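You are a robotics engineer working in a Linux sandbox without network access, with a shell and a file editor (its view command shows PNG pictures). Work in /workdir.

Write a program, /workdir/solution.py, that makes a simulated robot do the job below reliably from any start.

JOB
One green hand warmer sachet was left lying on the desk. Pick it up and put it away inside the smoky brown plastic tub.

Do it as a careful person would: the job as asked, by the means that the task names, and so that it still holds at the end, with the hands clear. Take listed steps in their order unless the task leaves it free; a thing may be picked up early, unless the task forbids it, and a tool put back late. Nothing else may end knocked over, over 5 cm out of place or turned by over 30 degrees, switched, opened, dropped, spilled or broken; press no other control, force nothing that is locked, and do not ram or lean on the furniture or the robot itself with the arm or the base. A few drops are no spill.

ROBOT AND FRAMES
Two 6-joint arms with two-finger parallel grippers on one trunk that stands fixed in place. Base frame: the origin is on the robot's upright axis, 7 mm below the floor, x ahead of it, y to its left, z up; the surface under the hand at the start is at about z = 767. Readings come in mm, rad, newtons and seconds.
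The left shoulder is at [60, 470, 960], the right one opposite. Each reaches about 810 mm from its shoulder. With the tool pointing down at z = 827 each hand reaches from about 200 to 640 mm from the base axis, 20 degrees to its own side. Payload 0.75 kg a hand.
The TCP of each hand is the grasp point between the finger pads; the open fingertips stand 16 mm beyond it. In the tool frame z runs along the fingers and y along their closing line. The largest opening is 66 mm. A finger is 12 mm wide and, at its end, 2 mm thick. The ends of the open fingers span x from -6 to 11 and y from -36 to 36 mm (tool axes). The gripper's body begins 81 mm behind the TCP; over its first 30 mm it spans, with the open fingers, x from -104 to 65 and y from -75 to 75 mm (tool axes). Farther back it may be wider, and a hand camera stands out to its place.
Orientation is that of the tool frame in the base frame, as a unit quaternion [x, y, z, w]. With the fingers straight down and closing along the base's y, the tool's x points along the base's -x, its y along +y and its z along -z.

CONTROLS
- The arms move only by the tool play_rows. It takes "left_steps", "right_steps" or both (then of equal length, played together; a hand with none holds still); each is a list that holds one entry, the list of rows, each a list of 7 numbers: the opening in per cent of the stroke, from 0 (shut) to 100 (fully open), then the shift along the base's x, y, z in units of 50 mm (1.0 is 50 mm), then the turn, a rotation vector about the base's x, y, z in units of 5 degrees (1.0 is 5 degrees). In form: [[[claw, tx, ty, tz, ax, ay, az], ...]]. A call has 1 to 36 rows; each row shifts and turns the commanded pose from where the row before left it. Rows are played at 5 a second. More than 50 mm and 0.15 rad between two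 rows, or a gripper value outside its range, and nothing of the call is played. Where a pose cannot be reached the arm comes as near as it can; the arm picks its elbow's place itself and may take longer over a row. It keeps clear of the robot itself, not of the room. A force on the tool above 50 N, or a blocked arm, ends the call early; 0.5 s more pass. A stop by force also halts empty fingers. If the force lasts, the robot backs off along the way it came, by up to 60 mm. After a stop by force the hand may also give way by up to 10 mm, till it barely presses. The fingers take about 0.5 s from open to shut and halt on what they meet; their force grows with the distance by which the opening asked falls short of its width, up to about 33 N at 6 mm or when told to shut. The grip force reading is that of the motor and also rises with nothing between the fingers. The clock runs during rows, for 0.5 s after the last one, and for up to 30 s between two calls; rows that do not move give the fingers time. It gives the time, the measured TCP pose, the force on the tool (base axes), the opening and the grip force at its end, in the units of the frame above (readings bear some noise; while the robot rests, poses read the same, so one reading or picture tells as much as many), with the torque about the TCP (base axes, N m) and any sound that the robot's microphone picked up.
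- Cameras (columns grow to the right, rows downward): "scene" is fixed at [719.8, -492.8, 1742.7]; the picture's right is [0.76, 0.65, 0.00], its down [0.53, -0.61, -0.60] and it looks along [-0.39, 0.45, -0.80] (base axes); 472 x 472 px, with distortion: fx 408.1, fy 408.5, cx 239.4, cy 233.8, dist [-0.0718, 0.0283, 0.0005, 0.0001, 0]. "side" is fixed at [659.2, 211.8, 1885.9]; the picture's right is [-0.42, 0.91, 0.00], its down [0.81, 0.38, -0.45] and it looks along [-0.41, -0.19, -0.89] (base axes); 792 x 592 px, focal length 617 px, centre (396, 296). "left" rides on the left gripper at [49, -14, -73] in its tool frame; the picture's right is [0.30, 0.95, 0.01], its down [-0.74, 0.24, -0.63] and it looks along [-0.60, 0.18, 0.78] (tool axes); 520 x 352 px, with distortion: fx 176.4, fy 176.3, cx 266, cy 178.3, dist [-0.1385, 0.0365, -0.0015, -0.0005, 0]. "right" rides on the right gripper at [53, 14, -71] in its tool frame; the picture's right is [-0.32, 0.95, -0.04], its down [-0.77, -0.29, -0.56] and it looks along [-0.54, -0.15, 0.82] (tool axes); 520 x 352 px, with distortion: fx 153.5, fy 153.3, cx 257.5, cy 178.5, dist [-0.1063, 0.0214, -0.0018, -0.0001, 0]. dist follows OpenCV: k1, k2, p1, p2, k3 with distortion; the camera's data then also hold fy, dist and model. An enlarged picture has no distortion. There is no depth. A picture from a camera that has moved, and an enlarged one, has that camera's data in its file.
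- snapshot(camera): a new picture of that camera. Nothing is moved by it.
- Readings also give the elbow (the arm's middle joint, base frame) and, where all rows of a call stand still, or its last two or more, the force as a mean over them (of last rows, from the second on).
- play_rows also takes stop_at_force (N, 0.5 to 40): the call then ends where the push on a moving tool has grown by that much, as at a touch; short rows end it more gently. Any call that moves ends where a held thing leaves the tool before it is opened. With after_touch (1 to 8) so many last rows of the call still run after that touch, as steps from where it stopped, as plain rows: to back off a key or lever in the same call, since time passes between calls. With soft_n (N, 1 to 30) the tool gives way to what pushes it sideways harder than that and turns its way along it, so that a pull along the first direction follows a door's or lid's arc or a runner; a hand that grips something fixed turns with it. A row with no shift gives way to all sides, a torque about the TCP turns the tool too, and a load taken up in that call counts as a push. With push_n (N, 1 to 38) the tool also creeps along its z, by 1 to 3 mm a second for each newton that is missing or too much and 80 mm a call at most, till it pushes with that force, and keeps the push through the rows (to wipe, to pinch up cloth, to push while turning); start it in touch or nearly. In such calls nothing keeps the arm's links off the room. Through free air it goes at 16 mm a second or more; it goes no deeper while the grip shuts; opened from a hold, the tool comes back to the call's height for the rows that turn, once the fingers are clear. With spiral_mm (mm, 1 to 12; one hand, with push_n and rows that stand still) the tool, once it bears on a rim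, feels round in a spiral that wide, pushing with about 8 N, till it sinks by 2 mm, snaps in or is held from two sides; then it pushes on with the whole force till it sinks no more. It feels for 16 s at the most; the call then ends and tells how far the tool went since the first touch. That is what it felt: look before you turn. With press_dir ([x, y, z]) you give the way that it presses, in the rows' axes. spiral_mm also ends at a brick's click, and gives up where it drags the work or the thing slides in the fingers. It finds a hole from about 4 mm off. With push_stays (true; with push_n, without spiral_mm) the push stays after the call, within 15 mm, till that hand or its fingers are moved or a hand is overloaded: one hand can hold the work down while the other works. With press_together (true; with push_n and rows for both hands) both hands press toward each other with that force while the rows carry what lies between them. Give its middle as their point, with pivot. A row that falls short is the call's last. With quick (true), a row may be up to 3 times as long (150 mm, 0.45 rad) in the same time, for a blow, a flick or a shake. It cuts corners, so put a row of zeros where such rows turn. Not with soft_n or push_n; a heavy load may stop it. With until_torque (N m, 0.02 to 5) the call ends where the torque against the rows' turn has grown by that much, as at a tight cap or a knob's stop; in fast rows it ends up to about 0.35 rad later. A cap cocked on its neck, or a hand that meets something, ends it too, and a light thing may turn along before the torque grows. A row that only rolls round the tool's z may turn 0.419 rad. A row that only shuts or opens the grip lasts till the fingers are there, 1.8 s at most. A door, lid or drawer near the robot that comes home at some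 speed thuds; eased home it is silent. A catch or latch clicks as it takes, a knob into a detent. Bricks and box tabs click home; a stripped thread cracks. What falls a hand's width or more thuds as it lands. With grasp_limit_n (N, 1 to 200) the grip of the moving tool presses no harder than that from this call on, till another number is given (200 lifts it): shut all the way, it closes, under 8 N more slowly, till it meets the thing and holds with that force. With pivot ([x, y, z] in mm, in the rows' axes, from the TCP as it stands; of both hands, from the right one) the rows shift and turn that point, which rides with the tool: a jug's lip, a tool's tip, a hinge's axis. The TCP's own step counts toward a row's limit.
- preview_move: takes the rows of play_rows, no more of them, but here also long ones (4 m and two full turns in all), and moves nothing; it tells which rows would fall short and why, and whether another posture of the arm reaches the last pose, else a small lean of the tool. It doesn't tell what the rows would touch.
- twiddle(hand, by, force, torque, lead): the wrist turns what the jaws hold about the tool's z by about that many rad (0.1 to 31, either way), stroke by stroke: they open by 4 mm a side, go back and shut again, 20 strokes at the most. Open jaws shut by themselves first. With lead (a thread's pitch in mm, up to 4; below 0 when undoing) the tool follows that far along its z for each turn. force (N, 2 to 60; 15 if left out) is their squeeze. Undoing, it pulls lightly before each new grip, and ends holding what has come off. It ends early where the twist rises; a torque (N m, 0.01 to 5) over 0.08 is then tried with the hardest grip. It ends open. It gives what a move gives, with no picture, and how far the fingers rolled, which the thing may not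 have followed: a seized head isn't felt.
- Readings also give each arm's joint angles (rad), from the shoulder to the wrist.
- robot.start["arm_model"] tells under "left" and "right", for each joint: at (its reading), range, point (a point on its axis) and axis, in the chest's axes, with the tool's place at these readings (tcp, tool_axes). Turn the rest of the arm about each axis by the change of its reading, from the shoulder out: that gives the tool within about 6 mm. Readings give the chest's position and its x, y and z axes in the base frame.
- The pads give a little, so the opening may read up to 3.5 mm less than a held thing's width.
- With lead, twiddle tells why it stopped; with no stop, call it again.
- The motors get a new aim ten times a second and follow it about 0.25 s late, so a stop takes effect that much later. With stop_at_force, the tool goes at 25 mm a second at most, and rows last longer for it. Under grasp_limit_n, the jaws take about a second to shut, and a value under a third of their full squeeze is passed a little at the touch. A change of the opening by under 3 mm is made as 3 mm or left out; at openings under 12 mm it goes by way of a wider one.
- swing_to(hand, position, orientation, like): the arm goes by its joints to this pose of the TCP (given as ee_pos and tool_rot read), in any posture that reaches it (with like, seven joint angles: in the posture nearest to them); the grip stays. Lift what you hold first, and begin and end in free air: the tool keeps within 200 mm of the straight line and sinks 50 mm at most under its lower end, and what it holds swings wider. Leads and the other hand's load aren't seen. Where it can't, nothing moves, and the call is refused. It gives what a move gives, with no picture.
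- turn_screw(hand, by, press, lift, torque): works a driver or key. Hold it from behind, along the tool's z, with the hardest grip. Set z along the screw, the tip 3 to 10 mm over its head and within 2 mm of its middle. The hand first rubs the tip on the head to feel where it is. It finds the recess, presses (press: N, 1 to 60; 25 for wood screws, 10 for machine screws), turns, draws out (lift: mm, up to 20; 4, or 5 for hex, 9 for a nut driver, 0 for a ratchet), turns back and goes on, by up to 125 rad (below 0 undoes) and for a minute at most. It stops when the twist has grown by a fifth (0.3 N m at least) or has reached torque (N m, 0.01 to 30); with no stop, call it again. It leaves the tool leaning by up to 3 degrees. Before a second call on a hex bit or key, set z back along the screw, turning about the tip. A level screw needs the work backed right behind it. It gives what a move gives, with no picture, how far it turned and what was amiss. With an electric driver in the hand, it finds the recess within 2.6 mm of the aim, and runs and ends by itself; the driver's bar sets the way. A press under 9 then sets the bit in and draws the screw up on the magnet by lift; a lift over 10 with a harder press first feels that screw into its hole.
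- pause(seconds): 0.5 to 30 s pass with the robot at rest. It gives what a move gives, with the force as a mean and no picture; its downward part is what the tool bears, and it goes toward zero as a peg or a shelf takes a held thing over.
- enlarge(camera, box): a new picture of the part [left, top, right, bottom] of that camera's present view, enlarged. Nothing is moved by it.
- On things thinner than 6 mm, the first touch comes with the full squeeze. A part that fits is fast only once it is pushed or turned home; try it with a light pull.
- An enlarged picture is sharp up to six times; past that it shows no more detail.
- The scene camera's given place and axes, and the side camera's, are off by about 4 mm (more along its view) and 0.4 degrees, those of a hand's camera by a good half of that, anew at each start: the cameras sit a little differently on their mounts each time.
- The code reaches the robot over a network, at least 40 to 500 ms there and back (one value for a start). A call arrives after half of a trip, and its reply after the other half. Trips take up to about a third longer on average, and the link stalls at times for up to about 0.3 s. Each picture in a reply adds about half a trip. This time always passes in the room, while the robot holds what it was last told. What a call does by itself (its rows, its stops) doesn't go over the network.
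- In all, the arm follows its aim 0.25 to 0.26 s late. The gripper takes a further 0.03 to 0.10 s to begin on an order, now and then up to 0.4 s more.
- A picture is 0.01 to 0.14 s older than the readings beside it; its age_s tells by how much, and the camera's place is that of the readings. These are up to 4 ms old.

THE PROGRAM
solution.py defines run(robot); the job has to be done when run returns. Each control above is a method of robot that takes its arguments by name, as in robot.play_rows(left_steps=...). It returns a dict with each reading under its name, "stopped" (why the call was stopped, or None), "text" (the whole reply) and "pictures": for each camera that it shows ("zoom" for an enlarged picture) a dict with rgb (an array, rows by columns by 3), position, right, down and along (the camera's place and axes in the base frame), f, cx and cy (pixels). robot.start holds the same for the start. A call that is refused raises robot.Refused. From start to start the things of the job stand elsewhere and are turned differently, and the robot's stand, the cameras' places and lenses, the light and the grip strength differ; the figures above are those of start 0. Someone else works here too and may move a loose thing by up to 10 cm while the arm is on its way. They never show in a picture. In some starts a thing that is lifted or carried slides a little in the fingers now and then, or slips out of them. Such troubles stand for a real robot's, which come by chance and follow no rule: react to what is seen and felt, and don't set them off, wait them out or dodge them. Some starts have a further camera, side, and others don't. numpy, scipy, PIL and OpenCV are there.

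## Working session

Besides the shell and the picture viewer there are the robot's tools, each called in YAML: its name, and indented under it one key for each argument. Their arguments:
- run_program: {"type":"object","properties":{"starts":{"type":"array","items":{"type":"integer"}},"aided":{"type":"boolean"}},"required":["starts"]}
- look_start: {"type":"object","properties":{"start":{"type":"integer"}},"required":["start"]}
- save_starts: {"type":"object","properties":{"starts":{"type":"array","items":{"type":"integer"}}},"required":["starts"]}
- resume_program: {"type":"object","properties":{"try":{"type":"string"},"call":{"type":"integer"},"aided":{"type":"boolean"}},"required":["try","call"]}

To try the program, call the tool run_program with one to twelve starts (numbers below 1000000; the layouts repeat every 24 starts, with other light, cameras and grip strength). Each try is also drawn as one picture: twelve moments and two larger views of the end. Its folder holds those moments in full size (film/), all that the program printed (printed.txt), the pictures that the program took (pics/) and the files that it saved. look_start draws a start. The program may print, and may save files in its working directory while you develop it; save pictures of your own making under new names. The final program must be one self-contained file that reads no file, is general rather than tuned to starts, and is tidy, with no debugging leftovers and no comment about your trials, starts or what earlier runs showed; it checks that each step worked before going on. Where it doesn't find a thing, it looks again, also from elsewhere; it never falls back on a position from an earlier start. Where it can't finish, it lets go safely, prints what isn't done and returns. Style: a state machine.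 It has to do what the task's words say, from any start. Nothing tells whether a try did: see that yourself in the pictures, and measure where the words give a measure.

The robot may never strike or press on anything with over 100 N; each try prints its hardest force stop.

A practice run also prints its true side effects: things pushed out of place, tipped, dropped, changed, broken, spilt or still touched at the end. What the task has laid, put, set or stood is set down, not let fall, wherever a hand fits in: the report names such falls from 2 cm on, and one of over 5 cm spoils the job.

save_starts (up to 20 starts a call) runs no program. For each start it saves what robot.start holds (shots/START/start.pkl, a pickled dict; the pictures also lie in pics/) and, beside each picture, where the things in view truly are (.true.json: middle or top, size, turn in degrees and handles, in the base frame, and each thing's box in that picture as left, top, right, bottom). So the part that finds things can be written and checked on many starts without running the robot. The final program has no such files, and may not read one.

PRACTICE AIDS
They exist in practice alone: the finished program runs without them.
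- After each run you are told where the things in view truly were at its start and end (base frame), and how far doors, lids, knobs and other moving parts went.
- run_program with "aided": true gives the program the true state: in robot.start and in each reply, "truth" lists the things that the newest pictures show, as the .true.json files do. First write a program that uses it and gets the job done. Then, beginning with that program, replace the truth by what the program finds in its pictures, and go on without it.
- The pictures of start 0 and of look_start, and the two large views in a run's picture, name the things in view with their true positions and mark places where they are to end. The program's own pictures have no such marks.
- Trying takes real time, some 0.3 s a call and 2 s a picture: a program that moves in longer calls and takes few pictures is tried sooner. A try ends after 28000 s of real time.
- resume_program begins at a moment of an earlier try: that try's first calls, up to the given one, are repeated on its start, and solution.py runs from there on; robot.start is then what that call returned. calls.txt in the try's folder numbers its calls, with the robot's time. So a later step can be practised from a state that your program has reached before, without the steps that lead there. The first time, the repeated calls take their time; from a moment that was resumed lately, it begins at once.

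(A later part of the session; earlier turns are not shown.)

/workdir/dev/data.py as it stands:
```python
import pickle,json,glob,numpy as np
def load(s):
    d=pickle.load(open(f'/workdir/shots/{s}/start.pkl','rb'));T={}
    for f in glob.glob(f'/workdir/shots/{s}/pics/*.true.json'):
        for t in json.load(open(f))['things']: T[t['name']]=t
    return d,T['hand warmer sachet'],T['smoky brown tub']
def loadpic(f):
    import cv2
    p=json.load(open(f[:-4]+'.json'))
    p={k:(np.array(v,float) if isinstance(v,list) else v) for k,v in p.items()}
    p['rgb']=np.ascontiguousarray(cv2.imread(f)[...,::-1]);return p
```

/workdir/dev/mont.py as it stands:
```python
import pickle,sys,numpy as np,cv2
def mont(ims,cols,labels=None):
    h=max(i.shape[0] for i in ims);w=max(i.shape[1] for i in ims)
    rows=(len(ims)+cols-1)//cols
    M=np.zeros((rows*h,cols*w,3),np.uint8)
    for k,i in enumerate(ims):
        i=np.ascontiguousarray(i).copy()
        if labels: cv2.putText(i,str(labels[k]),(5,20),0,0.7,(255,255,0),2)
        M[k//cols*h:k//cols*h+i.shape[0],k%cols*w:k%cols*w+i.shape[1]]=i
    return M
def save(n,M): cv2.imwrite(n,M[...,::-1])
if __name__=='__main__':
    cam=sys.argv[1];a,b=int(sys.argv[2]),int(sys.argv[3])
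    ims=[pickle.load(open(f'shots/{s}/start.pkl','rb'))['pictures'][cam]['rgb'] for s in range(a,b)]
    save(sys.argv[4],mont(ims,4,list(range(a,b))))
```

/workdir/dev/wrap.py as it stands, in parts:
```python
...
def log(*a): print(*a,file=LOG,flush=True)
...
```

```bash
cd /workdir && sed -n '/^TOUCH/,/^LOOK_AROUND/p' runs/030_start323/log.txt | head -40 | dev/sq 200; echo ------; sed -n '/^TOUCH/,/^SURVEY/p' runs/030_start322/log.txt | dev/sq 200
```

```text
TOUCH
 23 r 37.5 [0. 0. 0.] -> [531 -120.7 787.5] F [4.2 3.2 5.4] w 60.1 0.1 S [544 -107 767] T [415 89 825]
 24 r 39.4 [0. 0. 0.] -> [532.4 -118.7 781.3] F [-1.5 0.5 12.9] w 60.1 0.5 S [545 -105 768] T [415 89 825]
 25 r 41.2 [0. 0. 0.] -> [532.2 -118.3 781.3] F [0.6 0 12] w 60.1 0.9 S [545 -105 768] T [415 89 825]
 sachet 26 [540.6 -106.7 765.3] share 0.98 tips [14. 37.6]
PINCH
 27 r 44 [0. 0. 0.] -> [532.7 -119.3 781.9] F [-14.8 -12.1 1.4] w 9.3 0.7 stopped in row 1 (hand): the held thing left the tool; the commanded pose is now the S [549 -101 769] T [415 89 825]
 28 r 46.7 [0. 0. 0.] -> [537.5 -115 781] F [12.9 9.9 11.6] w 1.6 6.3 S [556 -96 769] T [415 89 825]
LIFT
 29 r 50.5 [-2.7 -2. 205.7] -> [533.6 -119.5 951.7] F [14.9 10.4 -2] w 1.6 7.6 S [548 -108 914] T [415 89 825]
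 30 r 52 [1.2 2.5 35. ] -> [536.9 -116.7 982.7] F [0.6 -1 -9.8] w 1.6 6.3 S [553 -105 945] T [415 89 825]
CARRY
 moved False 0.35/0.19[0 0] 0.64/0.37[0 0]
 33 r 57.4 [-107.9 203.2 1.2] -> [428.1 87.3 1008.4] F [-7.1 -11.5 -1.5] w 0.6 22 S [436 122 978] T [415 89 825]
 34 r 59.9 [0.9 -0.8 -24.5] -> [428.1 86.5 986.5] F [-13.4 -20.8 -7] w 0 16.6 stopped in row 2 (hand): the held thing left the tool; the commanded pose is now the S [460 125 801] T [415 89 825]
 FAIL the sachet slipped out of the fingers
 place [18. 0. 31.7] [-52.7 20.2 -13. 0. ] desk 761 tubz 761
BACK_OFF
 35 r 62.2 [0. 0. 0.] -> [427.9 85.8 987.6] F [-14 -19.7 -7.1] w 40 0.1 S [460 125 801] T [415 89 825]
 36 r 67.7 [-145.4 -555.8 158.4] -> [285 -466.2 1154.6] F [2.2 1.3 -7.7] w 40 0 S [460 125 801] T [415 89 825]
SURVEY
 sachet 38 [435.4 176.9 765.3] share 0.84 tips [-632. -574.9]
 tub [413.4 101.6 761.3] 33 0.53
 tub [417.2 86.5 761.3] 33 0.62
CHOOSE_ARM
 FAIL neither arm can get at both sachet and tub
LOOK_AROUND
------
TOUCH
 12 r 22.6 [0. 0. 0.] -> [527 -139.6 787.4] F [3.6 1.4 5.8] w 60 0 S [520 -122 758] T [446 72 816]
 13 r 24.6 [0. 0. 0.] -> [527.4 -139.2 773.7] F [-1.3 -0.9 8.2] w 60 0.3 S [521 -122 759] T [446 72 816]
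 14 r 26.6 [0. 0. 0.] -> [529.4 -137.3 773.4] F [-5.8 -3.9 11.2] w 59.8 0.1 S [522 -121 759] T [446 72 816]
 sachet 15 [519.9 -122.4 757.3] share 0.99 tips [11.5 37.4]
PINCH
 16 r 29.7 [0. 0. 0.] -> [530.6 -138.2 773.2] F [-6.2 -5.4 11] w 10.6 1.6 S [518 -119 761] T [446 72 816]
 17 r 31.9 [0. 0. 0.] -> [529.8 -136.9 773] F [-2 -0.7 9.2] w 1.8 5.7 S [519 -114 761] T [446 72 816]
LIFT
 18 r 35.7 [-1.8 -1.3 206.5] -> [525.7 -140 944.3] F [15.6 11.8 -1] w 1.8 6.2 S [516 -124 907] T [446 72 816]
 19 r 37.3 [2.3 1.8 35.2] -> [529.8 -138.1 978.4] F [-2.9 -2.8 -9.3] w 1.8 6 S [521 -118 943] T [446 72 816]
CARRY
 moved False 0.73/0.43[0 0] 0.65/0.37[0 0]
 22 r 42.4 [-54.7 212.2 -2.7] -> [473.3 71.7 994.9] F [-17.8 -27.8 -5.3] w 1.8 6.7 S [488 99 957] T [446 72 816]
 23 r 43.8 [1.8 2.4 -19.2] -> [473.9 77.8 976.2] F [6.7 13 6.4] w 1.8 5.7 S [496 100 933] T [446 72 816]
 place [36. -12. 39.7] [-45.7 16.9 -24.5 0. ] desk 753 tubz 753
AIM
 SIGHT 24 True 0.44 [-0.2 13.3 -0.4] yaw -1.8 skew [-0. -1.4 -0. ] abs [446.1 81.5 753. ]
 moved False 0.66/0.32[0 0] 0.51/0.30[0 0] 0.37/0.20[0 0]
 27 r 49.1 [-3.8 8.6 -77.8] -> [469.2 84 899] F [-22.3 -28.4 -2.9] w 1.8 6.1 S [479 116 865] T [446 72 816]
 place [30. -6. 33.] [-48.6 24.2 -17.2 0. ] desk 753 tubz 753
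ENTER
 SIGHT 28 True 0.32 [-1.1 -3.4 0.8] yaw -0.1 skew [0.2 -0.2 -0. ] abs [445. 78.1 753.7]
 moved False 0.58/0.28[0 0] 0.59/0.35[0 0] 0.27/0.21[0 0]
 31 r 54.6 [0.2 -0.2 -49. ] -> [470.4 81.2 852.1] F [-17.8 -23.1 -2.6] w 0 0.1 stopped in row 6 (hand): the held thing left the tool; the commanded pose is now the S [462 84 764] T [446 72 816]
 FAIL the sachet slipped out of the fingers
 place [30. -6. 33.] [-48.4 22.7 -17.1 0. ] desk 753 tubz 754
 tail [73.4 75.4 72.4 71.4] lowest 9.659766371907835
BACK_OFF
 32 r 56.2 [0. 0. 0.] -> [470.8 81 852] F [-3.1 -3.5 0.5] w 40 0 S [462 84 764] T [446 72 816]
 33 r 58.9 [-1.2 -1.6 123.6] -> [472.5 83.2 955.1] F [22.8 28 1.8] w 40 0 S [462 84 764] T [446 72 816]
 34 r 60.3 [-2.9 -3.8 20.5] -> [469.8 79.9 977.1] F [24.5 31.9 4.6] w 40 0.1 S [462 84 764] T [446 72 816]
 35 r 66.1 [-187.5 -549.7 168.8] -> [285.4 -468.1 1175.6] F [3.2 1.6 -6.4] w 40 0.1 S [462 84 764] T [446 72 816]
SURVEY
```

View /workdir/runs/030_start323/film.png

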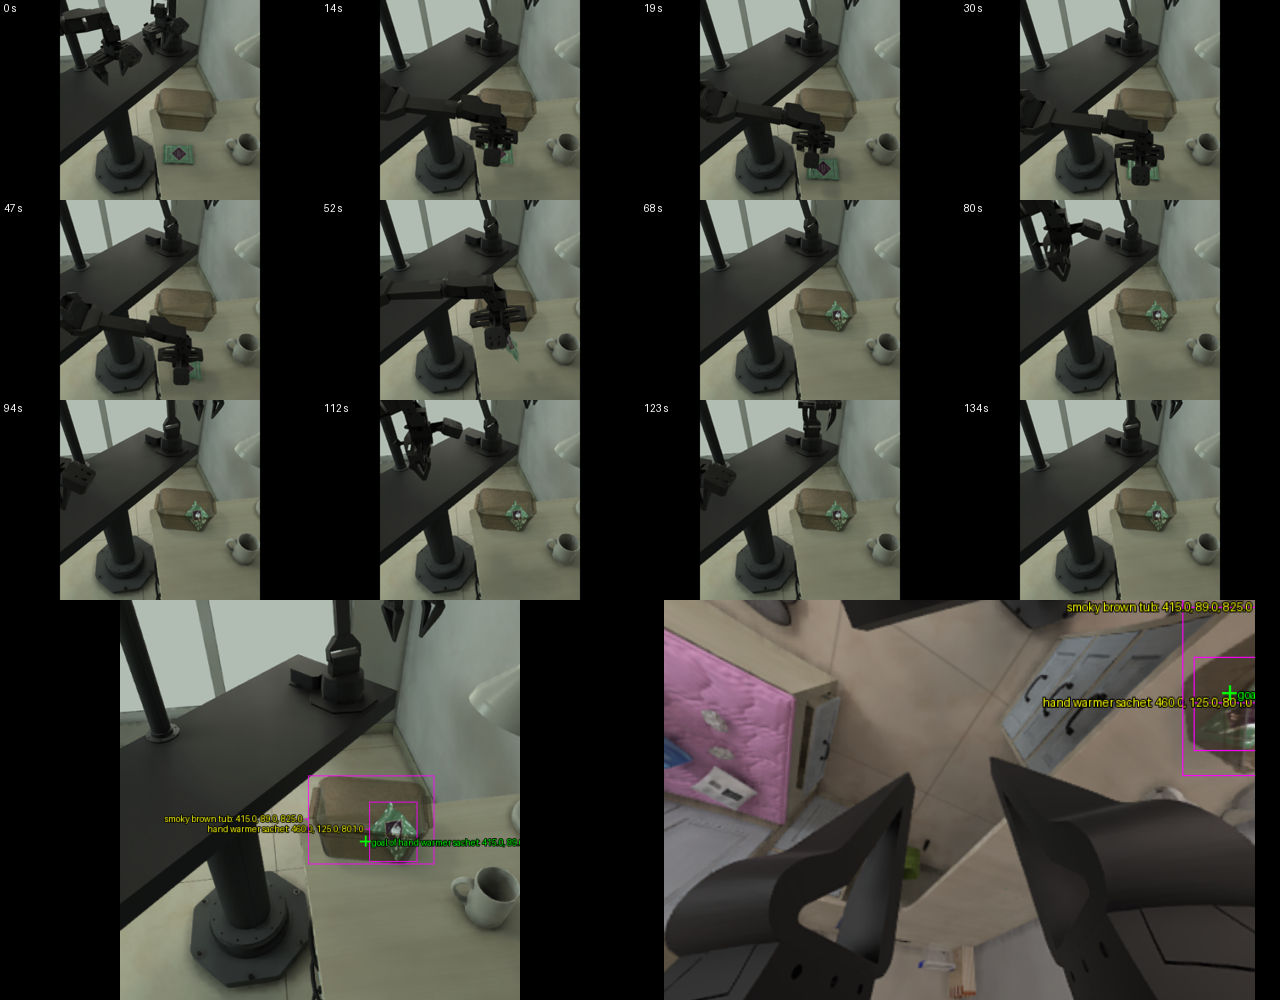

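```bash
cd /workdir && for s in 313 314 317 320; do echo == $s; sed -n '/^PINCH/,/^VERIFY/p' runs/030_start$s/log.txt | grep -v -e moved -e SIGHT | sed 's/F \[[^]]*\]//; s/T \[.*//' | dev/sq 120; done
```

```text
== 313
PINCH
 27 r 47 [0. 0. 0.] -> [646.4 -78 783] w 10.6 0.9 S [652 -63 771] 
 28 r 48.3 [0. 0. 0.] -> [645.4 -76.3 782.7] w 1.9 14.3 S [652 -64 771] 
LIFT
 29 r 51.8 [-0.9 -0.6 205.9] -> [641.4 -76 939.4] w 1.8 13.9 S [649 -66 915] 
 30 r 53.3 [3.1 -0.9 49.2] -> [645.1 -74.3 984] w 1.8 14 S [653 -64 961] 
CARRY
 33 r 60.1 [-175.9 130.7 3. ] -> [482.5 41 1021.1] w 1.7 13.9 S [503 43 1001] 
 34 r 61.8 [-13.3 15.4 -34.1] -> [468.5 56.5 960.9] w 1.7 13.8 S [491 60 943] 
 35 r 62.9 [0.7 -0.1 26.1] -> [470.1 59 982.1] w 1.7 13.7 S [493 63 966] 
 place [-30. -12. 53.2] [212. 12.7 -22.7 0. ] desk 766 tubz 766
AIM
 39 r 66.6 [6.1 5.2 -71.5] -> [472.8 63 942.9] w 1.7 14.6 S [493 67 925] 
 40 r 68.1 [3.4 1.2 -32.3] -> [475.7 62.5 910] w 1.7 13.1 S [495 64 892] 
 place [-30. -6. 61.8] [211.1 16.5 -22.8 0. ] desk 766 tubz 768
ENTER
 44 r 71.5 [-2. 1.5 -34.3] -> [472.9 63.9 875.2] w 1.4 13.3 S [489 63 857] 
 place [-30. -6. 60.1] [210.9 16.5 -21.3 0. ] desk 766 tubz 767
 tail [-15.1 -14.1 35.9 21.9] lowest 60.27896107301149
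LOWER
 47 r 74.1 [1.1 0.4 -34.1] -> [473.2 64.5 843] w 1.2 12.1 S [488 62 825] 
 A
 tail [-13.6 -11.6 34.4 18.4] lowest 29.278961073011487
RELEASE
 48 r 77.1 [0. 0. 0.] -> [471.7 62.8 830.8] w 12.1 0.2 S [486 63 810] 
 49 r 78.4 [0. 0. 0.] -> [472.1 62.4 830.2] w 20.2 0.3 S [486 65 808] 
 50 r 79.8 [0. 0. 0.] -> [472.6 62.9 830.4] w 28.1 0.5 S [485 67 807] 
 51 r 81.3 [0. 0. 0.] -> [473.4 63.1 830.3] w 40.1 0.4 S [484 71 804] 
DRAW_OUT
 52 r 83 [-0.3 -0.4 60.4] -> [473.4 62.3 871.9] w 40.1 0.1 S [495 92 774] 
 53 r 84.1 [-0.3 0.4 18.8] -> [474.2 62.4 891.4] w 40.1 0.2 S [495 92 774] 
 55 r 85.5 [0. 0. 0.] -> [474.3 62.3 891.5] w 14.2 0 S [495 92 774] 
 shift 0.00
 57 r 88.1 [-1.1 -1.4 95.9] -> [476.5 64.5 985.6] w 40.1 0.1 S [495 92 774] 
VERIFY
== 314
PINCH
 27 r 33.7 [0. 0. 0.] -> [664.6 -235 771.7] w 12 1.1 stopped in row 2 (hand): the held thing left the tool; the commande
 28 r 36.5 [0. 0. 0.] -> [671.9 -234.5 772.8] w 4.4 5.1 S [676 -237 762] 
LIFT
 29 r 39.9 [-2.5 -1. 204.7] -> [665.1 -234.2 935.4] w 2 5 S [671 -233 908] 
 30 r 41.3 [4.3 -1.3 42.1] -> [670 -231.8 972.1] w 2 5.3 S [677 -229 944] 
CARRY
 33 r 47.4 [-244. 355. 2.1] -> [428.1 119 1002.8] w 2 5.5 S [425 144 979] 
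 34 r 48.4 [-2.1 4.2 -28.6] -> [423.7 126 963.6] w 2 5.4 S [417 152 939] 
 place [36. -6. 41.5] [-40.2 27.7 -16.1 0. ] desk 753 tubz 753
AIM
 38 r 51.7 [2.5 -1. -65.8] -> [427.8 123.2 909.5] w 2 5.5 S [422 145 882] 
 place [36. -6. 34.2] [-44.2 26.5 -18. 0. ] desk 753 tubz 751
ENTER
 42 r 54.9 [-4.6 -2.7 -56.3] -> [420.1 120.5 853.3] w 2 5.3 S [413 141 825] 
 place [30. -6. 33.] [-43.6 25.2 -16.2 0. ] desk 753 tubz 749
 tail [30.6 38.6 -0.4 -1.4] lowest 48.33194326854368
LOWER
 45 r 57.6 [3.3 0.4 -57.1] -> [423.6 122.3 803.7] w 2 5.7 S [419 147 782] 
 46 r 58.3 [-0.2 -1.4 -7.5] -> [423.6 122.2 803.4] w 2 5.4 S [418 147 782] 
 A
 tail [25.5 25.5 -7.5 20.5] lowest 11.331943268543682
RELEASE
 47 r 59.9 [0. 0. 0.] -> [423.6 123.3 805] w 12.4 0.2 S [419 149 783] 
 48 r 61.5 [0. 0. 0.] -> [423.2 123.5 803.4] w 20.4 0.4 S [420 150 783] 
 49 r 63 [0. 0. 0.] -> [423.7 124.1 805.8] w 28.4 0.1 S [421 151 786] 
 50 r 64.8 [0. 0. 0.] -> [423.7 124.3 806.5] w 40.4 0 S [421 146 789] 
DRAW_OUT
 51 r 66.2 [-0.1 -0.2 39.3] -> [419.7 116 807.6] w 40.4 0.3 S [413 142 786] 
 52 r 67.4 [3.9 8.1 38.2] -> [425.5 124.4 841.4] w 40.4 0 S [409 139 766] 
 54 r 68.9 [0. 0. 0.] -> [425.5 124.9 844.4] w 14.4 0.1 S [409 139 766] 
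 shift 0.02
 56 r 71.7 [-1.1 -1.8 130.3] -> [428.3 129 976] w 40.4 0 S [409 139 766] 
VERIFY
== 317
PINCH
 27 r 35.1 [0. 0. 0.] -> [613.5 -128.9 785.8] w 10.5 0 stopped in row 2 (hand): the held thing left the tool; the comman
 28 r 38.5 [0. 0. 0.] -> [614.5 -120.1 786.2] w 5.2 7 S [607 -101 777] 
 29 r 39.7 [0. 0. 0.] -> [617.3 -123.1 786] w 2.1 4.7 S [612 -105 777] 
LIFT
 30 r 43.1 [-2.2 -1.4 205.9] -> [615.2 -128.1 953.9] w 1.8 6.3 S [617 -113 930] 
 31 r 44.3 [-0.1 3.6 38. ] -> [617.3 -123.7 990.4] w 2.1 6.8 S [624 -110 966] 
CARRY
 34 r 49.3 [-201.7 97.3 2.7] -> [415.9 -28 1023] w 1.8 5.5 S [424 -20 996] 
 35 r 50.3 [-0.3 1.6 -29.9] -> [416.5 -25.1 973.4] w 1.8 5.9 S [419 -25 944] 
 36 r 51.3 [-0.9 -1.3 19.7] -> [415 -24.8 989.7] w 1.8 5.6 S [420 -23 960] 
 place [0. 0. 25.8] [121.1 0. -0. 0. ] desk 767 tubz 767
AIM
 40 r 54.5 [10.5 2.3 -74.4] -> [421.2 -23.4 936.7] w 1.8 5.4 S [431 -20 909] 
 41 r 55.7 [4.3 1. -21.5] -> [425.9 -23.1 913.9] w 2.1 5.4 S [435 -22 885] 
 place [0. -0. 33.] [121.1 -0. -4. 0. ] desk 767 tubz 765
ENTER
 45 r 58.8 [0.5 0.5 -50.1] -> [428.6 -23.1 867.6] w 1.8 5.5 S [439 -22 840] 
 place [-0. 0. 33.] [122.6 -1.4 -4. 0. ] desk 767 tubz 765
 tail [51.7 48.7 4.7 -7.3] lowest 32.80490963053694
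LOWER
 48 r 61.3 [-2.2 0.5 -53.8] -> [423.6 -24.2 812.4] w 1.8 5.6 S [433 -23 792] 
 A
 tail [19.6 20.6 5.6 -8.4] lowest 8.80490963053694
RELEASE
 49 r 63.1 [0. 0. 0.] -> [424 -24.5 812.2] w 12.2 0.5 S [438 -19 794] 
 50 r 65.3 [0. 0. 0.] -> [424.1 -24.8 812.2] w 17.8 0.5 S [436 -14 795] 
 51 r 66.7 [0. 0. 0.] -> [424.3 -24.9 812.2] w 28 0 S [439 -14 794] 
 52 r 68.1 [0. 0. 0.] -> [424.4 -25 812.2] w 39.9 0.1 S [446 -13 795] 
DRAW_OUT
 53 r 69.7 [0. -0. 51.6] -> [422.4 -27.1 844.8] w 39.9 0 S [447 -1 828] 
 54 r 70.7 [2. 2.1 19. ] -> [423.9 -25.4 857.2] w 39.9 0.1 S [443 -11 845] 
 56 r 72 [0. 0. 0.] -> [424.3 -25.2 858.3] w 13.6 0.3 S [436 -11 844] 
 shift 0.58
 58 r 74 [2.1 2.7 -32.5] -> [425.2 -22.2 830.2] w 14.3 1 S [436 -12 810] 
 59 r 76 [0. 0. 0.] -> [425.6 -22.3 828.2] w 1.4 21.7 S [434 -14 809] 
 FAIL the sachet is caught on a finger
RELEASE
 60 r 77.2 [0. 0. 0.] -> [425.5 -22.6 828.8] w 12.2 0.5 S [435 -10 810] 
 61 r 83.6 [0. 0. 0.] -> [425.6 -22.7 828.8] w 20.3 0.1 S [435 -9 810] 
 62 r 85.1 [0. 0. 0.] -> [425.6 -22.8 828.8] w 28.3 0.1 S [433 -9 810] 
 63 r 86.5 [0. 0. 0.] -> [425.7 -22.8 828.8] w 40.6 0 S [430 -11 809] 
DRAW_OUT
 64 r 87.9 [0. -0. 35.] -> [425.9 -22.1 858.4] w 40.2 0 S [412 -33 784] 
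 66 r 89 [0. 0. 0.] -> [426.2 -22.1 860.1] w 14.3 0.1 S [412 -33 784] 
 shift 0.02
 68 r 91.8 [-1.8 -2.1 132.7] -> [428.8 -19.4 994.6] w 40.2 0 S [412 -33 784] 
VERIFY
== 320
PINCH
 27 r 47.5 [0. 0. 0.] -> [583 -40.2 766.3] w 12.1 1.4 S [606 -10 761] 
 28 r 50.9 [0. 0. 0.] -> [584.9 -41 766.2] w 2.4 5.5 S [609 -13 762] 
LIFT
 29 r 54.6 [-1.2 -1. 204.7] -> [579.7 -46.5 920.7] w 2.2 7.3 S [605 -22 915] 
 30 r 56.3 [4. 4.5 50.2] -> [585.8 -42.4 964.5] w 2.2 6.8 S [610 -16 961] 
CARRY
 33 r 60.5 [-136.6 65.2 11. ] -> [452.5 22.1 983.4] w 2 6.8 S [457 54 965] 
 place [6. 0. 41.8] [-57.9 9.5 -7.4 0. ] desk 751 tubz 751
AIM
 37 r 65.6 [7.5 17. -85. ] -> [457.1 37.8 921.2] w 1.8 6.2 S [468 64 897] 
 38 r 67.3 [2.9 1.4 -23. ] -> [457.5 39.3 896.4] w 1.8 6.4 S [469 65 871] 
 place [18. -6. 33.] [-59.2 9.2 -15.6 0. ] desk 751 tubz 746
ENTER
 42 r 72.2 [7.9 -4.3 -50.7] -> [464.3 33.6 847.8] w 1.8 6.3 S [473 59 821] 
 place [18. -6. 33.] [-59.3 9.1 -14.1 0. ] desk 751 tubz 746
 tail [-34.6 24.4 60.4 20.4] lowest 20.837309575339873
LOWER
 45 r 76.1 [1.4 1.8 -53.1] -> [465.7 34.8 794.9] w 1.8 5.9 S [479 63 783] 
 A
 tail [-31.6 -21.6 19.4 16.4] lowest 8.837309575339873
RELEASE
 46 r 77.4 [0. 0. 0.] -> [465.1 35.5 793] w 11.9 0.1 S [478 68 777] 
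 47 r 78.7 [0. 0. 0.] -> [464.7 34.3 789.1] w 19.8 0 S [477 67 775] 
 48 r 80 [0. 0. 0.] -> [464.8 34.3 789.1] w 27.9 0.3 S [477 66 777] 
 49 r 81.1 [0. 0. 0.] -> [464.7 34.1 789] w 40 0.9 S [477 63 777] 
DRAW_OUT
 50 r 83 [-0.2 -0.3 55.5] -> [463.7 33.1 826.7] w 40 0 S [476 61 793] 
 51 r 84.3 [0.8 0.7 17.8] -> [464.6 34.4 841.2] w 40 0.2 S [481 59 796] 
 53 r 86.2 [0. 0. 0.] -> [465.3 34.6 845.1] w 14.3 0.6 S [484 61 798] 
 shift 0.27
 55 r 89 [0.3 0.7 -38.5] -> [468.4 38.5 834.9] w 14.3 1.1 S [486 63 787] 
 56 r 90.9 [-2.8 -3.2 -28.3] -> [463.4 33.6 803] w 14.1 0.2 S [484 64 770] 
 57 r 93 [0. 0. 0.] -> [463.5 33.7 803] w 1.1 20.7 S [484 64 770] 
 FAIL the sachet is caught on a finger
RELEASE
 58 r 94.3 [0. 0. 0.] -> [463.6 33.8 802.9] w 12.1 0 S [483 64 770] 
 59 r 95.7 [0. 0. 0.] -> [463.6 33.9 802.9] w 20.2 0 S [483 63 770] 
 60 r 97 [0. 0. 0.] -> [463.2 33.8 802] w 28.4 0.5 S [484 61 773] 
 61 r 98.7 [0. 0. 0.] -> [463.2 33.7 801.7] w 40.5 0.3 S [482 59 772] 
DRAW_OUT
 62 r 100.4 [-0.3 -0.4 42.8] -> [461.9 31.8 821.2] w 40.5 0.3 S [483 55 777] 
 63 r 101.9 [1. 1.5 23.3] -> [463.8 33 838.1] w 40.3 0 S [480 51 782] 
 65 r 103.8 [0. 0. 0.] -> [464.9 34.2 844.3] w 14.3 0.1 S [484 53 786] 
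 shift 0.31
 67 r 106.5 [0.7 1.1 -37.7] -> [467.3 36.5 834.2] w 14.3 0.3 S [485 55 779] 
 68 r 108.4 [-1.7 -1.2 -27.6] -> [464.9 34.7 806.2] w 14.3 0 S [484 54 768] 
 69 r 110.5 [0. 0. 0.] -> [464.4 35.4 804.4] w 0 14.8 S [485 56 769] 
 FAIL the sachet is caught on a finger
RELEASE
 70 r 111.8 [0. 0. 0.] -> [464.7 35.1 804.4] w 12.1 0.1 S [484 54 769] 
 71 r 113.2 [0. 0. 0.] -> [465.1 35 804.5] w 20.2 0.3 S [483 53 768] 
 72 r 114.5 [0. 0. 0.] -> [464.4 35.5 804.3] w 28.2 0 S [475 49 766] 
 73 r 115.8 [0. 0. 0.] -> [464.7 35.3 804.3] w 40.3 0.1 S [475 49 766] 
DRAW_OUT
 74 r 117.5 [-0.2 -0.3 40.2] -> [462.8 32.3 817.4] w 40.3 0 S [475 49 766] 
 75 r 119 [1.7 2.7 27.1] -> [464.1 35.3 844.1] w 40.3 0 S [475 49 766] 
 77 r 120.8 [0. 0. 0.] -> [464.6 35.8 845.9] w 14.3 0.2 S [475 49 766] 
 shift 0.05
 79 r 124.4 [-1.6 -2. 129.4] -> [468.2 38.4 975.9] w 40.3 0 S [475 49 766] 
VERIFY
```

```bash
cd /workdir && for f in exp2 exp2b exp3 exp4 exp5 exp6 exp7 exp8; do echo "## $f"; cat dev/$f.py | cut -c1-230 | tail -22; done | head -120; ls runs | sed 's/_.*//' | uniq -c | tr '\n' ' '
```

```text
## exp2
VAR=[dict(ax='L',op=66,off=0,lim=200,cl=0),dict(ax='L',op=66,off=0,lim=5,cl=0),dict(ax='L',op=66,off=0,lim=200,cl=4),
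     dict(ax='L',op=60,off=22,lim=200,cl=0),dict(ax='L',op=60,off=22,lim=5,cl=0),dict(ax='L',op=60,off=22,lim=200,cl=4),
     dict(ax='S',op=66,off=0,lim=200,cl=0),dict(ax='S',op=66,off=0,lim=5,cl=0),dict(ax='S',op=66,off=0,lim=200,cl=4)]
REP=2
## exp2b
        patch=max(green_patches(see(),desk+4),key=lambda p:p.share*(np.linalg.norm(p.centre-c)<120))
        b=cv2.boxPoints(cv2.minAreaRect(patch.outline));e=sorted([b[1]-b[0],b[2]-b[1]],key=np.linalg.norm)[V['ax']=='L']
        roll=(heading(e)-own)%np.pi-np.pi/2;y=about_z(own+roll).apply([0,1,0])
        p=patch.centre+V['off']*y*(1 if roll>0 else -1);g=Pose(p,turn(p,own+roll))
        arm.move(g.shifted(60*UP),g.shifted(20*UP),pace=15);arm.settle(g.shifted(20*UP),5,2)
        P=dict(PRESS,push_n=V.get('push',8))
        for k in range(5):
            z=arm.pose.p[2];arm.grip(V['op'],6,**P)
            if z-arm.pose.p[2]<1.2 and k:break
        s0=arm.pose.to_local(S())
        for w in V.get('via',[]): arm.grip(w,2,**P)
        arm.grip(V['cl'],5,grasp_limit_n=V['lim'],**P);w0=arm.width
        if 'then' in V: arm.grip(V['then'][0],3,grasp_limit_n=V['then'][1])
        R=turn(home,heading(arm.outward(home)));t0=arm.reading['time_s'];tr=[];ok=True
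        H=lambda d,z,a=0:Pose(home+about_z(own).apply([0,d,z]),Rot.from_rotvec(a*R.apply(UP))*R)
        for w in [arm.pose.shifted(130*UP),H(0,200),H(-70,120,1),H(0,120,-1),H(-70,120,1),H(0,120,0)]:
            arm.move(w,pace=15);q=arm.pose.to_local(S());tr.append(q)
            if S()[2]<desk+22: ok=False;break
            if len(tr)==1:see()
        log('RES',i,'OK' if ok else 'MISS' if len(tr)==1 else 'SLIP',len(tr),'w',w0,arm.width,'gf',arm.reading['right_gripper_force'],'tilt %.0f'%np.degrees(np.linalg.norm(arm.coordinates(g)[4:])),s0.round(),tr[0].round(),tr[-1 if
        if ok: arm.move(H(0,25),pace=12);arm.settle(H(0,25),6,2)
        arm.grip(66,3,grasp_limit_n=200);arm.move(arm.pose.shifted(90*UP));robot.snapshot(camera='scene')
## exp3
        g=grasp_on(patch,g.pose.R,g.end)
        arm.move(g.pose.shifted(50*UP),g.pose.shifted(14*UP),pace=12);arm.settle(g.pose.shifted(14*UP),5,1)
        if np.linalg.norm(S()-s0)>5: continue
        for k in range(5):
            z=arm.pose.p[2];arm.grip(PINCH_OPENING,5,**PRESS)
            if z-arm.pose.p[2]<1.2 and k:break
        see();s0=arm.pose.to_local(S())
        arm.grip(12,2,**PRESS);w1=arm.width;s1=arm.pose.to_local(S())
        arm.grip(0,3,grasp_limit_n=lim,**PRESS);w2=arm.width
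        top=arm.within_reach(Pose(level(patch.centre)+(desk+200)*UP,g.pose.R));tr=[];t0=arm.reading['time_s']
        for k in range(14):
            w=Pose(top.p-(k%2)*50*UP,top.R*about_z(.6*(k%2)))
            if k==0: w=arm.pose.shifted(170*UP)
            arm.move(w,pace=20)
            if S()[2]<desk+22:tr.append('LOST');break
            tr.append('%d'%arm.pose.to_local(S())[2]);gf=arm.reading['right_gripper_force'];w3=arm.width
            if k==0:see()
        else: see()
        log('RES',lim,'LOST' if 'LOST' in tr else 'OK',s0.round(),s1.round(),'w',w1,w2,arm.width,'gf',arm.reading['right_gripper_force'],'%ds:'%(arm.reading['time_s']-t0),*tr)
        if len(tr)>1:break
        arm.grip(66,3,grasp_limit_n=200)
LIM={446:3,606:6,637:12,488:3,603:6,615:12,580:3,542:6,569:12,579:3,520:6,496:12}
## exp4
    global PINCH_OPENING,HEM
    robot=Spy(robot);job=Job(robot);T=lambda:robot.T['hand warmer sachet'];S=lambda:np.array(T()['centre'])
    k0={446:0,606:1,637:2,488:3,603:0,615:1,580:2,542:3,569:0,579:1,520:2,496:3}[int(S()[0])]
    for rep in range(2):
        PINCH_OPENING,HEM=VAR[(k0+rep*2)%4]
        st=State.SURVEY
        for n in range(14):
            prev=st;st=getattr(job,st.name.lower())()
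            if st in(State.TOUCH,State.GIVE_UP):break
        arm=job.arm
        for k in range(5):
            z=arm.pose.p[2];arm.grip(PINCH_OPENING,5,**PRESS)
            if z-arm.pose.p[2]<1.2 and k:break
        s0=arm.pose.to_local(S());job.pinch();w=arm.width
        g=job.grasp;top=g.pose.at_height(job.desk+170);tr=[];t0=arm.reading['time_s']
        for k in range(11):
            arm.move(Pose(top.p-(k%2)*50*UP,top.R*about_z(.6*(k%2))),pace=16)
            if S()[2]<job.desk+30:tr.append('LOST');break
            tr.append('%d'%(arm.pose.p[2]-S()[2]))
            if k==1:arm.look();log(T())
        print('RES',PINCH_OPENING,HEM,rep,'hang %d'%g.hang,s0.round()[:2],'w',w,arm.width,'%ds:'%(arm.reading['time_s']-t0),*tr[::2],tr[-1])
        arm.move(g.pose.at_height(job.desk+90),g.pose.at_height(job.desk+25).shifted(10*g.end),pace=14);arm.grip(50,3,grasp_limit_n=200);job.rise();arm.stand_by()
## exp5
def run(robot):
    arm=Arm.__new__(Arm);arm.robot=robot;arm.side='right';arm.reading=robot.pause(seconds=.5);arm.opening=0;arm.skew=Rot.identity();arm.shoulder=np.array([60,-470,960.])
    print(arm.coordinates(arm.pose),arm.reading['right_joint angles'])
    pr=robot.play_rows
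    class P:
        def play_rows(s,**k):
            print(np.array(k['right_steps'][0])[::3].round(2).tolist())
            print(robot.preview_move(**k)['text'][:700]);return pr(**k)
    arm.robot=P()
    arm.move(Pose(np.array([310,58,977.]),tool_turn(np.radians(222.9),[0,0,0])),pace=18)
    print(arm.reading['text'][:1200])
## exp6
def run(robot):
    import pickle
    class R: pass
    arm=Arm.__new__(Arm);arm.robot=robot;arm.side='left';arm.skew=Rot.identity();arm.opening=60;arm.shoulder=np.array([60,470,960.])
    arm.reading=robot.pause(seconds=0.5)
    print(arm.pose.p,arm.reading['left_joint angles'],arm.reading['left_elbow'])
    steps=[np.r_[20.9,-27.7,-30.9,0,0,0]/5]*5+[np.r_[0,0,-28,0,0,0]/3]*3
    for s in steps:
        arm.play([s]);r=robot.snapshot(camera='side');T={t['name']:t for t in r['truth']}
        print(arm.pose.p,arm.reading['left_force'],T.get('hand warmer sachet',{}).get('centre'),T['smoky brown tub']['centre'],T['smoky brown tub'].get('foot_top_z'))
## exp7
def run(robot):
    arm=Arm.__new__(Arm);arm.robot=robot;arm.side='right';arm.skew=Rot.identity();arm.opening=0
    arm.grip(0,2,grasp_limit_n=FORCE)
    for i in range(12):
        r=robot.pause(seconds=4);s=robot.snapshot(camera='right');T={t['name']:t for t in s['truth']}
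        print(r['time_s'],r['right_width'],r['right_gripper_force'],(np.array(T['hand warmer sachet']['centre'])-r['right_ee_pos']).round().astype(int),end=' | ')
FORCE=3
## exp8
def run(robot):
    robot=Spy(robot);job=Job(robot);T=lambda:robot.T['hand warmer sachet'];S=lambda:np.array(T()['centre'])
    for rep in range(3):
        st=State.SURVEY
        for n in range(30):
            job.visits[st]+=1;st=getattr(job,st.name.lower())()
            if st in(State.LIFT,State.GIVE_UP):break
        if st is not State.LIFT: print('no lift',*PATH[-12:]);return
        arm=job.arm;w=arm.width
        if not job.holding(): print('MISS');job.back_off();continue
        arm.grip(0,1,grasp_limit_n=FORCE)
        g=job.grasp;top=g.pose.at_height(job.desk+150);tr=[];t0=arm.reading['time_s']
        for k in range(9):
            arm.move(top.shifted(-(k%2)*50*UP),pace=16);r=robot.pause(seconds=5);arm.grip(0,1)
      1 003       6 004       1 005       1 006       8 007       5 008      12 009       4 010      12 011       8 012       1 013      12 014      10 015       1 016       4 017      10 018       6 019       1 020       1 021       8 022       1 023       1 024       8 025       1 026       1 027       1 028       1 029      12 030 
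```

```bash
cd /workdir && python - <<'EOF'
import glob,sys,cv2;sys.path.insert(0,'dev')
from mont import *
ims=[];lab=[]
for s in (313,314,317,320):
    fs=sorted(glob.glob(f'runs/030_start{s}/pics/*_right.png'))
    n={313:5,314:5,317:7,320:9}[s]
    for f in fs[-n-1:][:5]:
        i=cv2.imread(f)[60:300,120:400,::-1];ims.append(cv2.resize(i,None,fx=1.15,fy=1.15));lab.append(f'{s}:'+f.split('/')[-1][:3])
save('dev/m.png',mont(ims,5,lab))
EOF
```

```text
(no output)
```

View /workdir/dev/m.png

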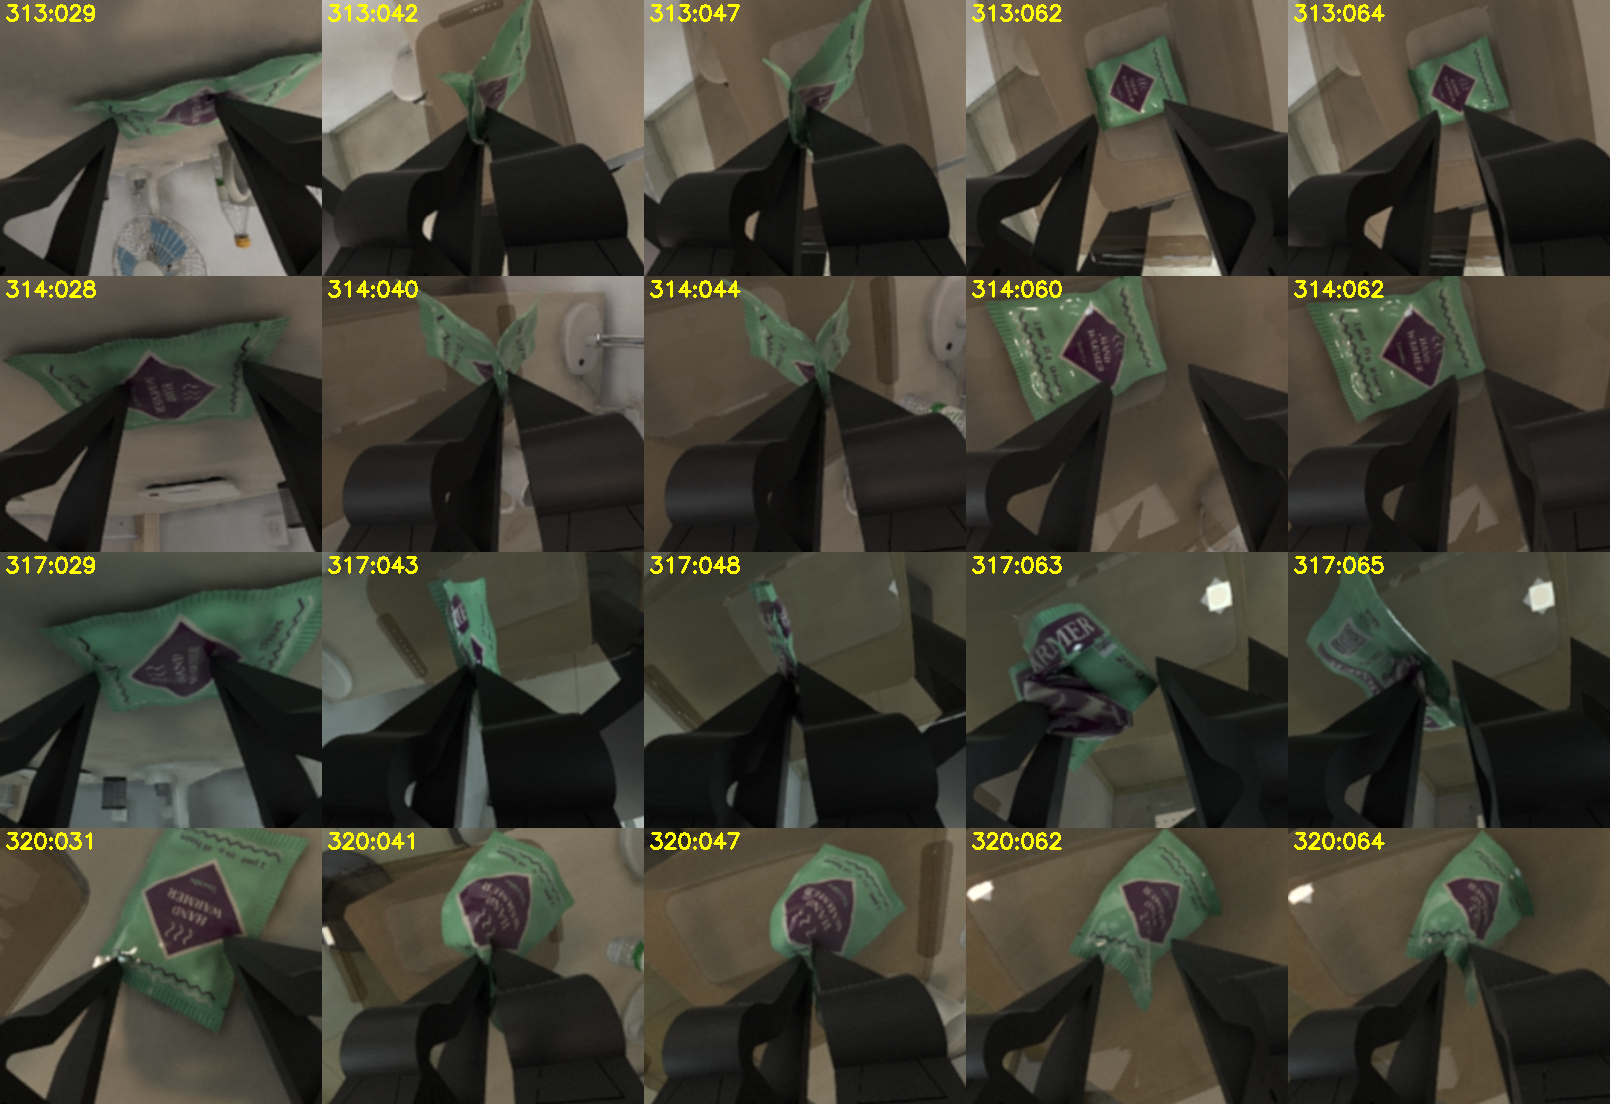

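```bash
cd /workdir && for r in 010 012 014 015 018; do f=$(ls -d runs/${r}_* | head -1)/solution.py; echo $r $(grep -h '^RELEASE_OPENING' $f); grep -A5 'def release' $f | grep grip; done; cat dev/planall.py; cat dev/mc.py
```

```text
010 RELEASE_OPENING = 44.0
            self.arm.grip(opening, 2, grasp_limit_n=200)
012 RELEASE_OPENING = 40.0
            self.arm.grip(opening, 1, grasp_limit_n=200)
014 RELEASE_OPENING = 40.0
            self.arm.grip(opening, 1, grasp_limit_n=200)
015 RELEASE_OPENING = 40.0
            self.arm.grip(opening, 1, grasp_limit_n=200)
018 RELEASE_OPENING = 40.0
            self.arm.grip(opening, 1, grasp_limit_n=200)
import sys,time; sys.path.insert(0,'dev')
from data import *
exec(''.join(open(f).read() for f in sorted(glob.glob('src/*.py'))))
np.set_printoptions(precision=0,suppress=True)
class R: pass
for s in range(24):
    d,a,t=load(s);r=R();r.start=d;desk=t['foot_top_z'][0]
    tub=Pose(level(t['centre'])+desk*UP,about_z(np.radians(t['yaw'])))
    p=likeliest_sachet([View(d['pictures']['scene'])],desk+4,None);o=[]
    for side in('right','left'):
        arm=Arm(r,side);pl,c=plan_place(arm,tub)
        if pl is None: continue
        g,c2=plan_grasp(arm,p,tub,pl,[])
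        if g is None: continue
        an=lambda q:np.degrees([arm.roll(q),np.linalg.norm(arm.coordinates(q)[4:])]).round().astype(int)
        o+=['|',side[0],'%.0f'%(c+c2),'g',an(g.pose),'p',tub.to_local(pl.p).round().astype(int),an(pl)]
    print(s,*o)
import sys,time,copy; sys.path.insert(0,'dev')
from data import *
exec(''.join(open(f).read() for f in sorted(glob.glob('src/*.py'))))
np.set_printoptions(precision=0,suppress=True)
class R: pass
rng=np.random.default_rng(0)
for s in range(int(sys.argv[1]),int(sys.argv[2])):
    d,a,t=load(s);r=R();r.start=d;desk=t['foot_top_z'][0]
    tub=Pose(level(t['centre'])+desk*UP,about_z(np.radians(t['yaw'])))
    p0=likeliest_sachet([View(d['pictures']['side'])],desk+4,None)
    A=[(arm,*plan_place(arm,tub)) for arm in(Arm(r,'right'),Arm(r,'left'))]
    to=heading(tub.p-p0.centre);o=[]
    for k,(an,L) in enumerate([(0,0),(0,100),(.8,100),(-.8,100),(1.6,100),(-1.6,100),(3.14,100)]):
        p=copy.copy(p0)
        for l in np.arange(L,-1,-5):
            sh=l*np.array([np.cos(to+an),np.sin(to+an),0]);p.centre=p0.centre+sh;p.outline=p0.outline+sh[:2]
            if tub_clearance(tub,np.c_[p.outline,np.full(len(p.outline),desk)])>8: break
        res=[]
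        for arm,pl,c in A:
            if pl is None: continue
            g,c2=plan_grasp(arm,p,tub,pl,[])
            if g is None: continue
            b=arm.body(60);room=tub_clearance(tub,np.vstack([g.pose.to_base(b),viewpoint(g.pose).to_base(b)]))
            ax=about_z(np.radians(a['yaw'])).apply([0,1,0]);off=np.degrees(np.arccos(min(abs(ax@g.end),1)))
            res.append((c+c2,'%s r%d t%d o%d'%(arm.side[0].upper(),min(room,99),np.degrees(np.linalg.norm(arm.coordinates(g.pose)[4:]))+.5,off)+(' s%d'%g.shortfall if g.shortfall>1 else '')))
        o.append(min(res)[1] if res else 'NONE%d'%np.linalg.norm(level(p.centre-A[0][0].shoulder)))
    print(s,*o,sep=' | ',flush=True)
```

```bash
cd /workdir && cat > dev/holds.py <<'EOF'
import re,glob,sys,numpy as np
pat=re.compile(r'^\s+(\d+) ([rl]) ([\d.]+) \[(.*?)\] -> \[(.*?)\] F \[(.*?)\] w (\S+) (\S+) (.*?)S (\[.*?\]|None)')
for f in sorted(sum((glob.glob(g+'/log.txt') for g in sys.argv[1:]),[])):
    st=None;R=[]
    for l in open(f):
        if re.match(r'^[A-Z_]+$',l.strip()): st=l.strip()
        m=pat.match(l)
        if m: R.append((st,float(m[3]),np.array(eval('['+m[5]+']')),float(m[7]),float(m[8]),'left the' in m[9],np.array(eval(m[10]) or [0,0,0])))
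    P=[r for r in R if r[0]=='PINCH'];H=[r for r in R if r[0] in('LIFT','CARRY','AIM','ENTER','LOWER')];E=[r for r in R if r[0]=='RELEASE']
    if not(P and H): continue
    print(f.split('/')[1].replace('start',''),' '.join('%.1f%s'%(r[3],'!'*r[5]) for r in P),'| %ds w %.1f>%.1f f %.0f hang %d>%d'%(H[-1][1]-P[-1][1],H[0][3],H[-1][3],np.median([r[4] for r in H]),np.linalg.norm(H[1][2]-H[1][6]),np.linalg.norm(H[-3][2]-H[-3][6])))
EOF
python dev/holds.py 'runs/014*' 'runs/015*' 'runs/018*' 'runs/030*'
```

```text
014_100 9.8! 2.4 | 26s w 2.1>1.4 f 4 hang 30>30
014_101 10.4 1.4 | 26s w 1.4>1.1 f 14 hang 23>24
014_102 10.4! 0.0 12.0 2.4 | 18s w 1.6>1.6 f 6 hang 25>25
014_104 11.8! 8.6 8.6 | 20s w 8.4>1.9 f 6 hang 18>20
014_105 11.8! 8.6 8.5 | 28s w 1.9>1.9 f 7 hang 29>28
014_106 11.2! 1.8 | 47s w 1.8>1.8 f 15 hang 28>29
014_107 10.0! 6.5 1.8 | 20s w 2.0>1.2 f 7 hang 28>37
014_108 11.5! 1.8 | 23s w 1.0>1.8 f 8 hang 21>25
014_110 11.7 1.8 | 23s w 1.7>1.7 f 7 hang 24>23
014_116 11.2! 2.0 | 20s w 1.5>2.0 f 5 hang 33>43
014_98 11.6! 1.9 | 21s w 2.1>1.9 f 6 hang 30>33
014_99 12.0! 7.3 4.3 | 25s w 2.2>1.8 f 5 hang 27>31
015_121 10.6! 7.8 7.4 | 18s w 3.4>2.0 f 5 hang 29>27
015_130 9.4 4.7 | 22s w 2.0>1.6 f 8 hang 24>25
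015_133 9.9! 3.4 | 22s w 1.9>1.9 f 6 hang 23>27
015_135 12.7! 1.7 | 19s w 1.7>2.2 f 4 hang 27>30
015_136 10.6 10.3 | 20s w 2.1>1.6 f 6 hang 29>33
015_137 11.7! 3.6 | 19s w 3.1>3.1 f 6 hang 30>28
015_138 11.7! 6.4 6.2 | 22s w 2.0>2.0 f 6 hang 31>26
015_139 10.9! 7.6 7.8 | 22s w 2.0>2.0 f 6 hang 31>26
015_140 11.2! 1.8 12.4 1.8 | 20s w 1.8>6.2 f 8 hang 30>29
015_143 11.4! 1.9 | 25s w 1.5>1.9 f 5 hang 33>31
018_125 10.6! 2.3 | 30s w 1.7>1.7 f 6 hang 34>39
018_127 11.7! 8.2 9.8 | 28s w 6.4>3.4 f 4 hang 28>29
018_128 12.8 2.0 | 24s w 2.0>2.0 f 5 hang 29>28
018_129 12.0! 12.0 | 20s w 11.7>2.3 f 4 hang 31>31
018_134 12.2 1.9 | 23s w 1.9>1.8 f 7 hang 32>31
018_140 9.6 1.8 | 22s w 1.8>1.8 f 6 hang 28>29
018_142 12.8! 2.0 | 24s w 2.0>2.0 f 6 hang 35>32
018_145 9.7! 1.4 | 28s w 1.4>1.4 f 16 hang 24>26
018_153 10.7! 8.9 8.1 7.4 | 29s w 7.0>1.9 f 4 hang 15>15
018_164 11.3 2.1 | 22s w 3.2>1.4 f 5 hang 21>29
030_312 11.6 1.7 | 16s w 1.4>1.7 f 5 hang 19>21
030_313 10.6 1.9 | 25s w 1.8>1.2 f 14 hang 26>26
030_314 12.0! 4.4 | 21s w 2.0>2.0 f 5 hang 29>35
030_315 10.6 1.8 | 25s w 1.9>1.8 f 9 hang 26>29
030_316 12.2! 6.7 6.7 | 23s w 0.7>1.8 f 7 hang 30>36
030_317 10.5! 5.2 2.1 | 21s w 1.8>1.8 f 6 hang 28>30
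030_318 11.5! 1.9 | 22s w 1.9>1.9 f 6 hang 27>30
030_319 11.5 1.8 | 18s w 1.8>1.8 f 7 hang 16>18
030_320 12.1 2.4 | 25s w 2.2>1.8 f 6 hang 35>37
030_321 12.3 12.3 | 23s w 1.8>2.0 f 11 hang 19>17
030_322 10.6 1.8 | 22s w 1.8>0.0 f 6 hang 41>53
030_323 9.3! 1.6 | 13s w 1.6>0.0 f 12 hang 42>42
```

```bash
cd /workdir && grep -h -A3 'def release' runs/018_start125/solution.py runs/010_*/solution.py | grep 'for op' | uniq; for s in 030_start322 030_start323 014_start116 018_start125; do grep '  grasp' runs/$s/log.txt | tail -1; done; python - <<'EOF'
import glob,sys,cv2;sys.path.insert(0,'dev')
from mont import *
ims=[];lab=[]
for s,sl in (('030_start322',slice(-4,None)),('030_start323',slice(0,4)),('014_start116',slice(-5,-1)),('018_start125',slice(-5,-1))):
    fs=sorted(glob.glob(f'runs/{s}/pics/*_right.png'))[1:]
    for f in fs[sl]:
        i=cv2.imread(f)[60:300,100:420,::-1];ims.append(cv2.resize(i,None,fx=1.1,fy=1.1));lab.append(f'{s[-3:]}:'+f.split('/')[-1][:3])
save('dev/m.png',mont(ims,4,lab))
EOF
```

```text
        for opening in (12, 20, 28, RELEASE_OPENING):
        for opening in (14, 28, RELEASE_OPENING):
  grasp [ 521.2 -139.4  758.1] [ 7.6  0.  -0.   0. ] [ 0.1 -1.  -0. ] err [ 4.   0.1 29.5]
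  grasp [ 527.1 -118.4  762.2] [-53.7   0.   -0.    0. ] [-0.8 -0.6 -0. ] err [ 2.9  0.  25.3]
  grasp [532.9 -24.3 769.4] [-29.6 -17.3 -30.4   0. ] [0.5 0.9 0. ] err [ 5.7 -7.6 24. ]
  grasp [ 620.1 -184.5  770.2] [ 18.6   4.8 -14.2   0. ] [ 0.3 -0.9 -0. ] err [-1. -1. 23.]
```

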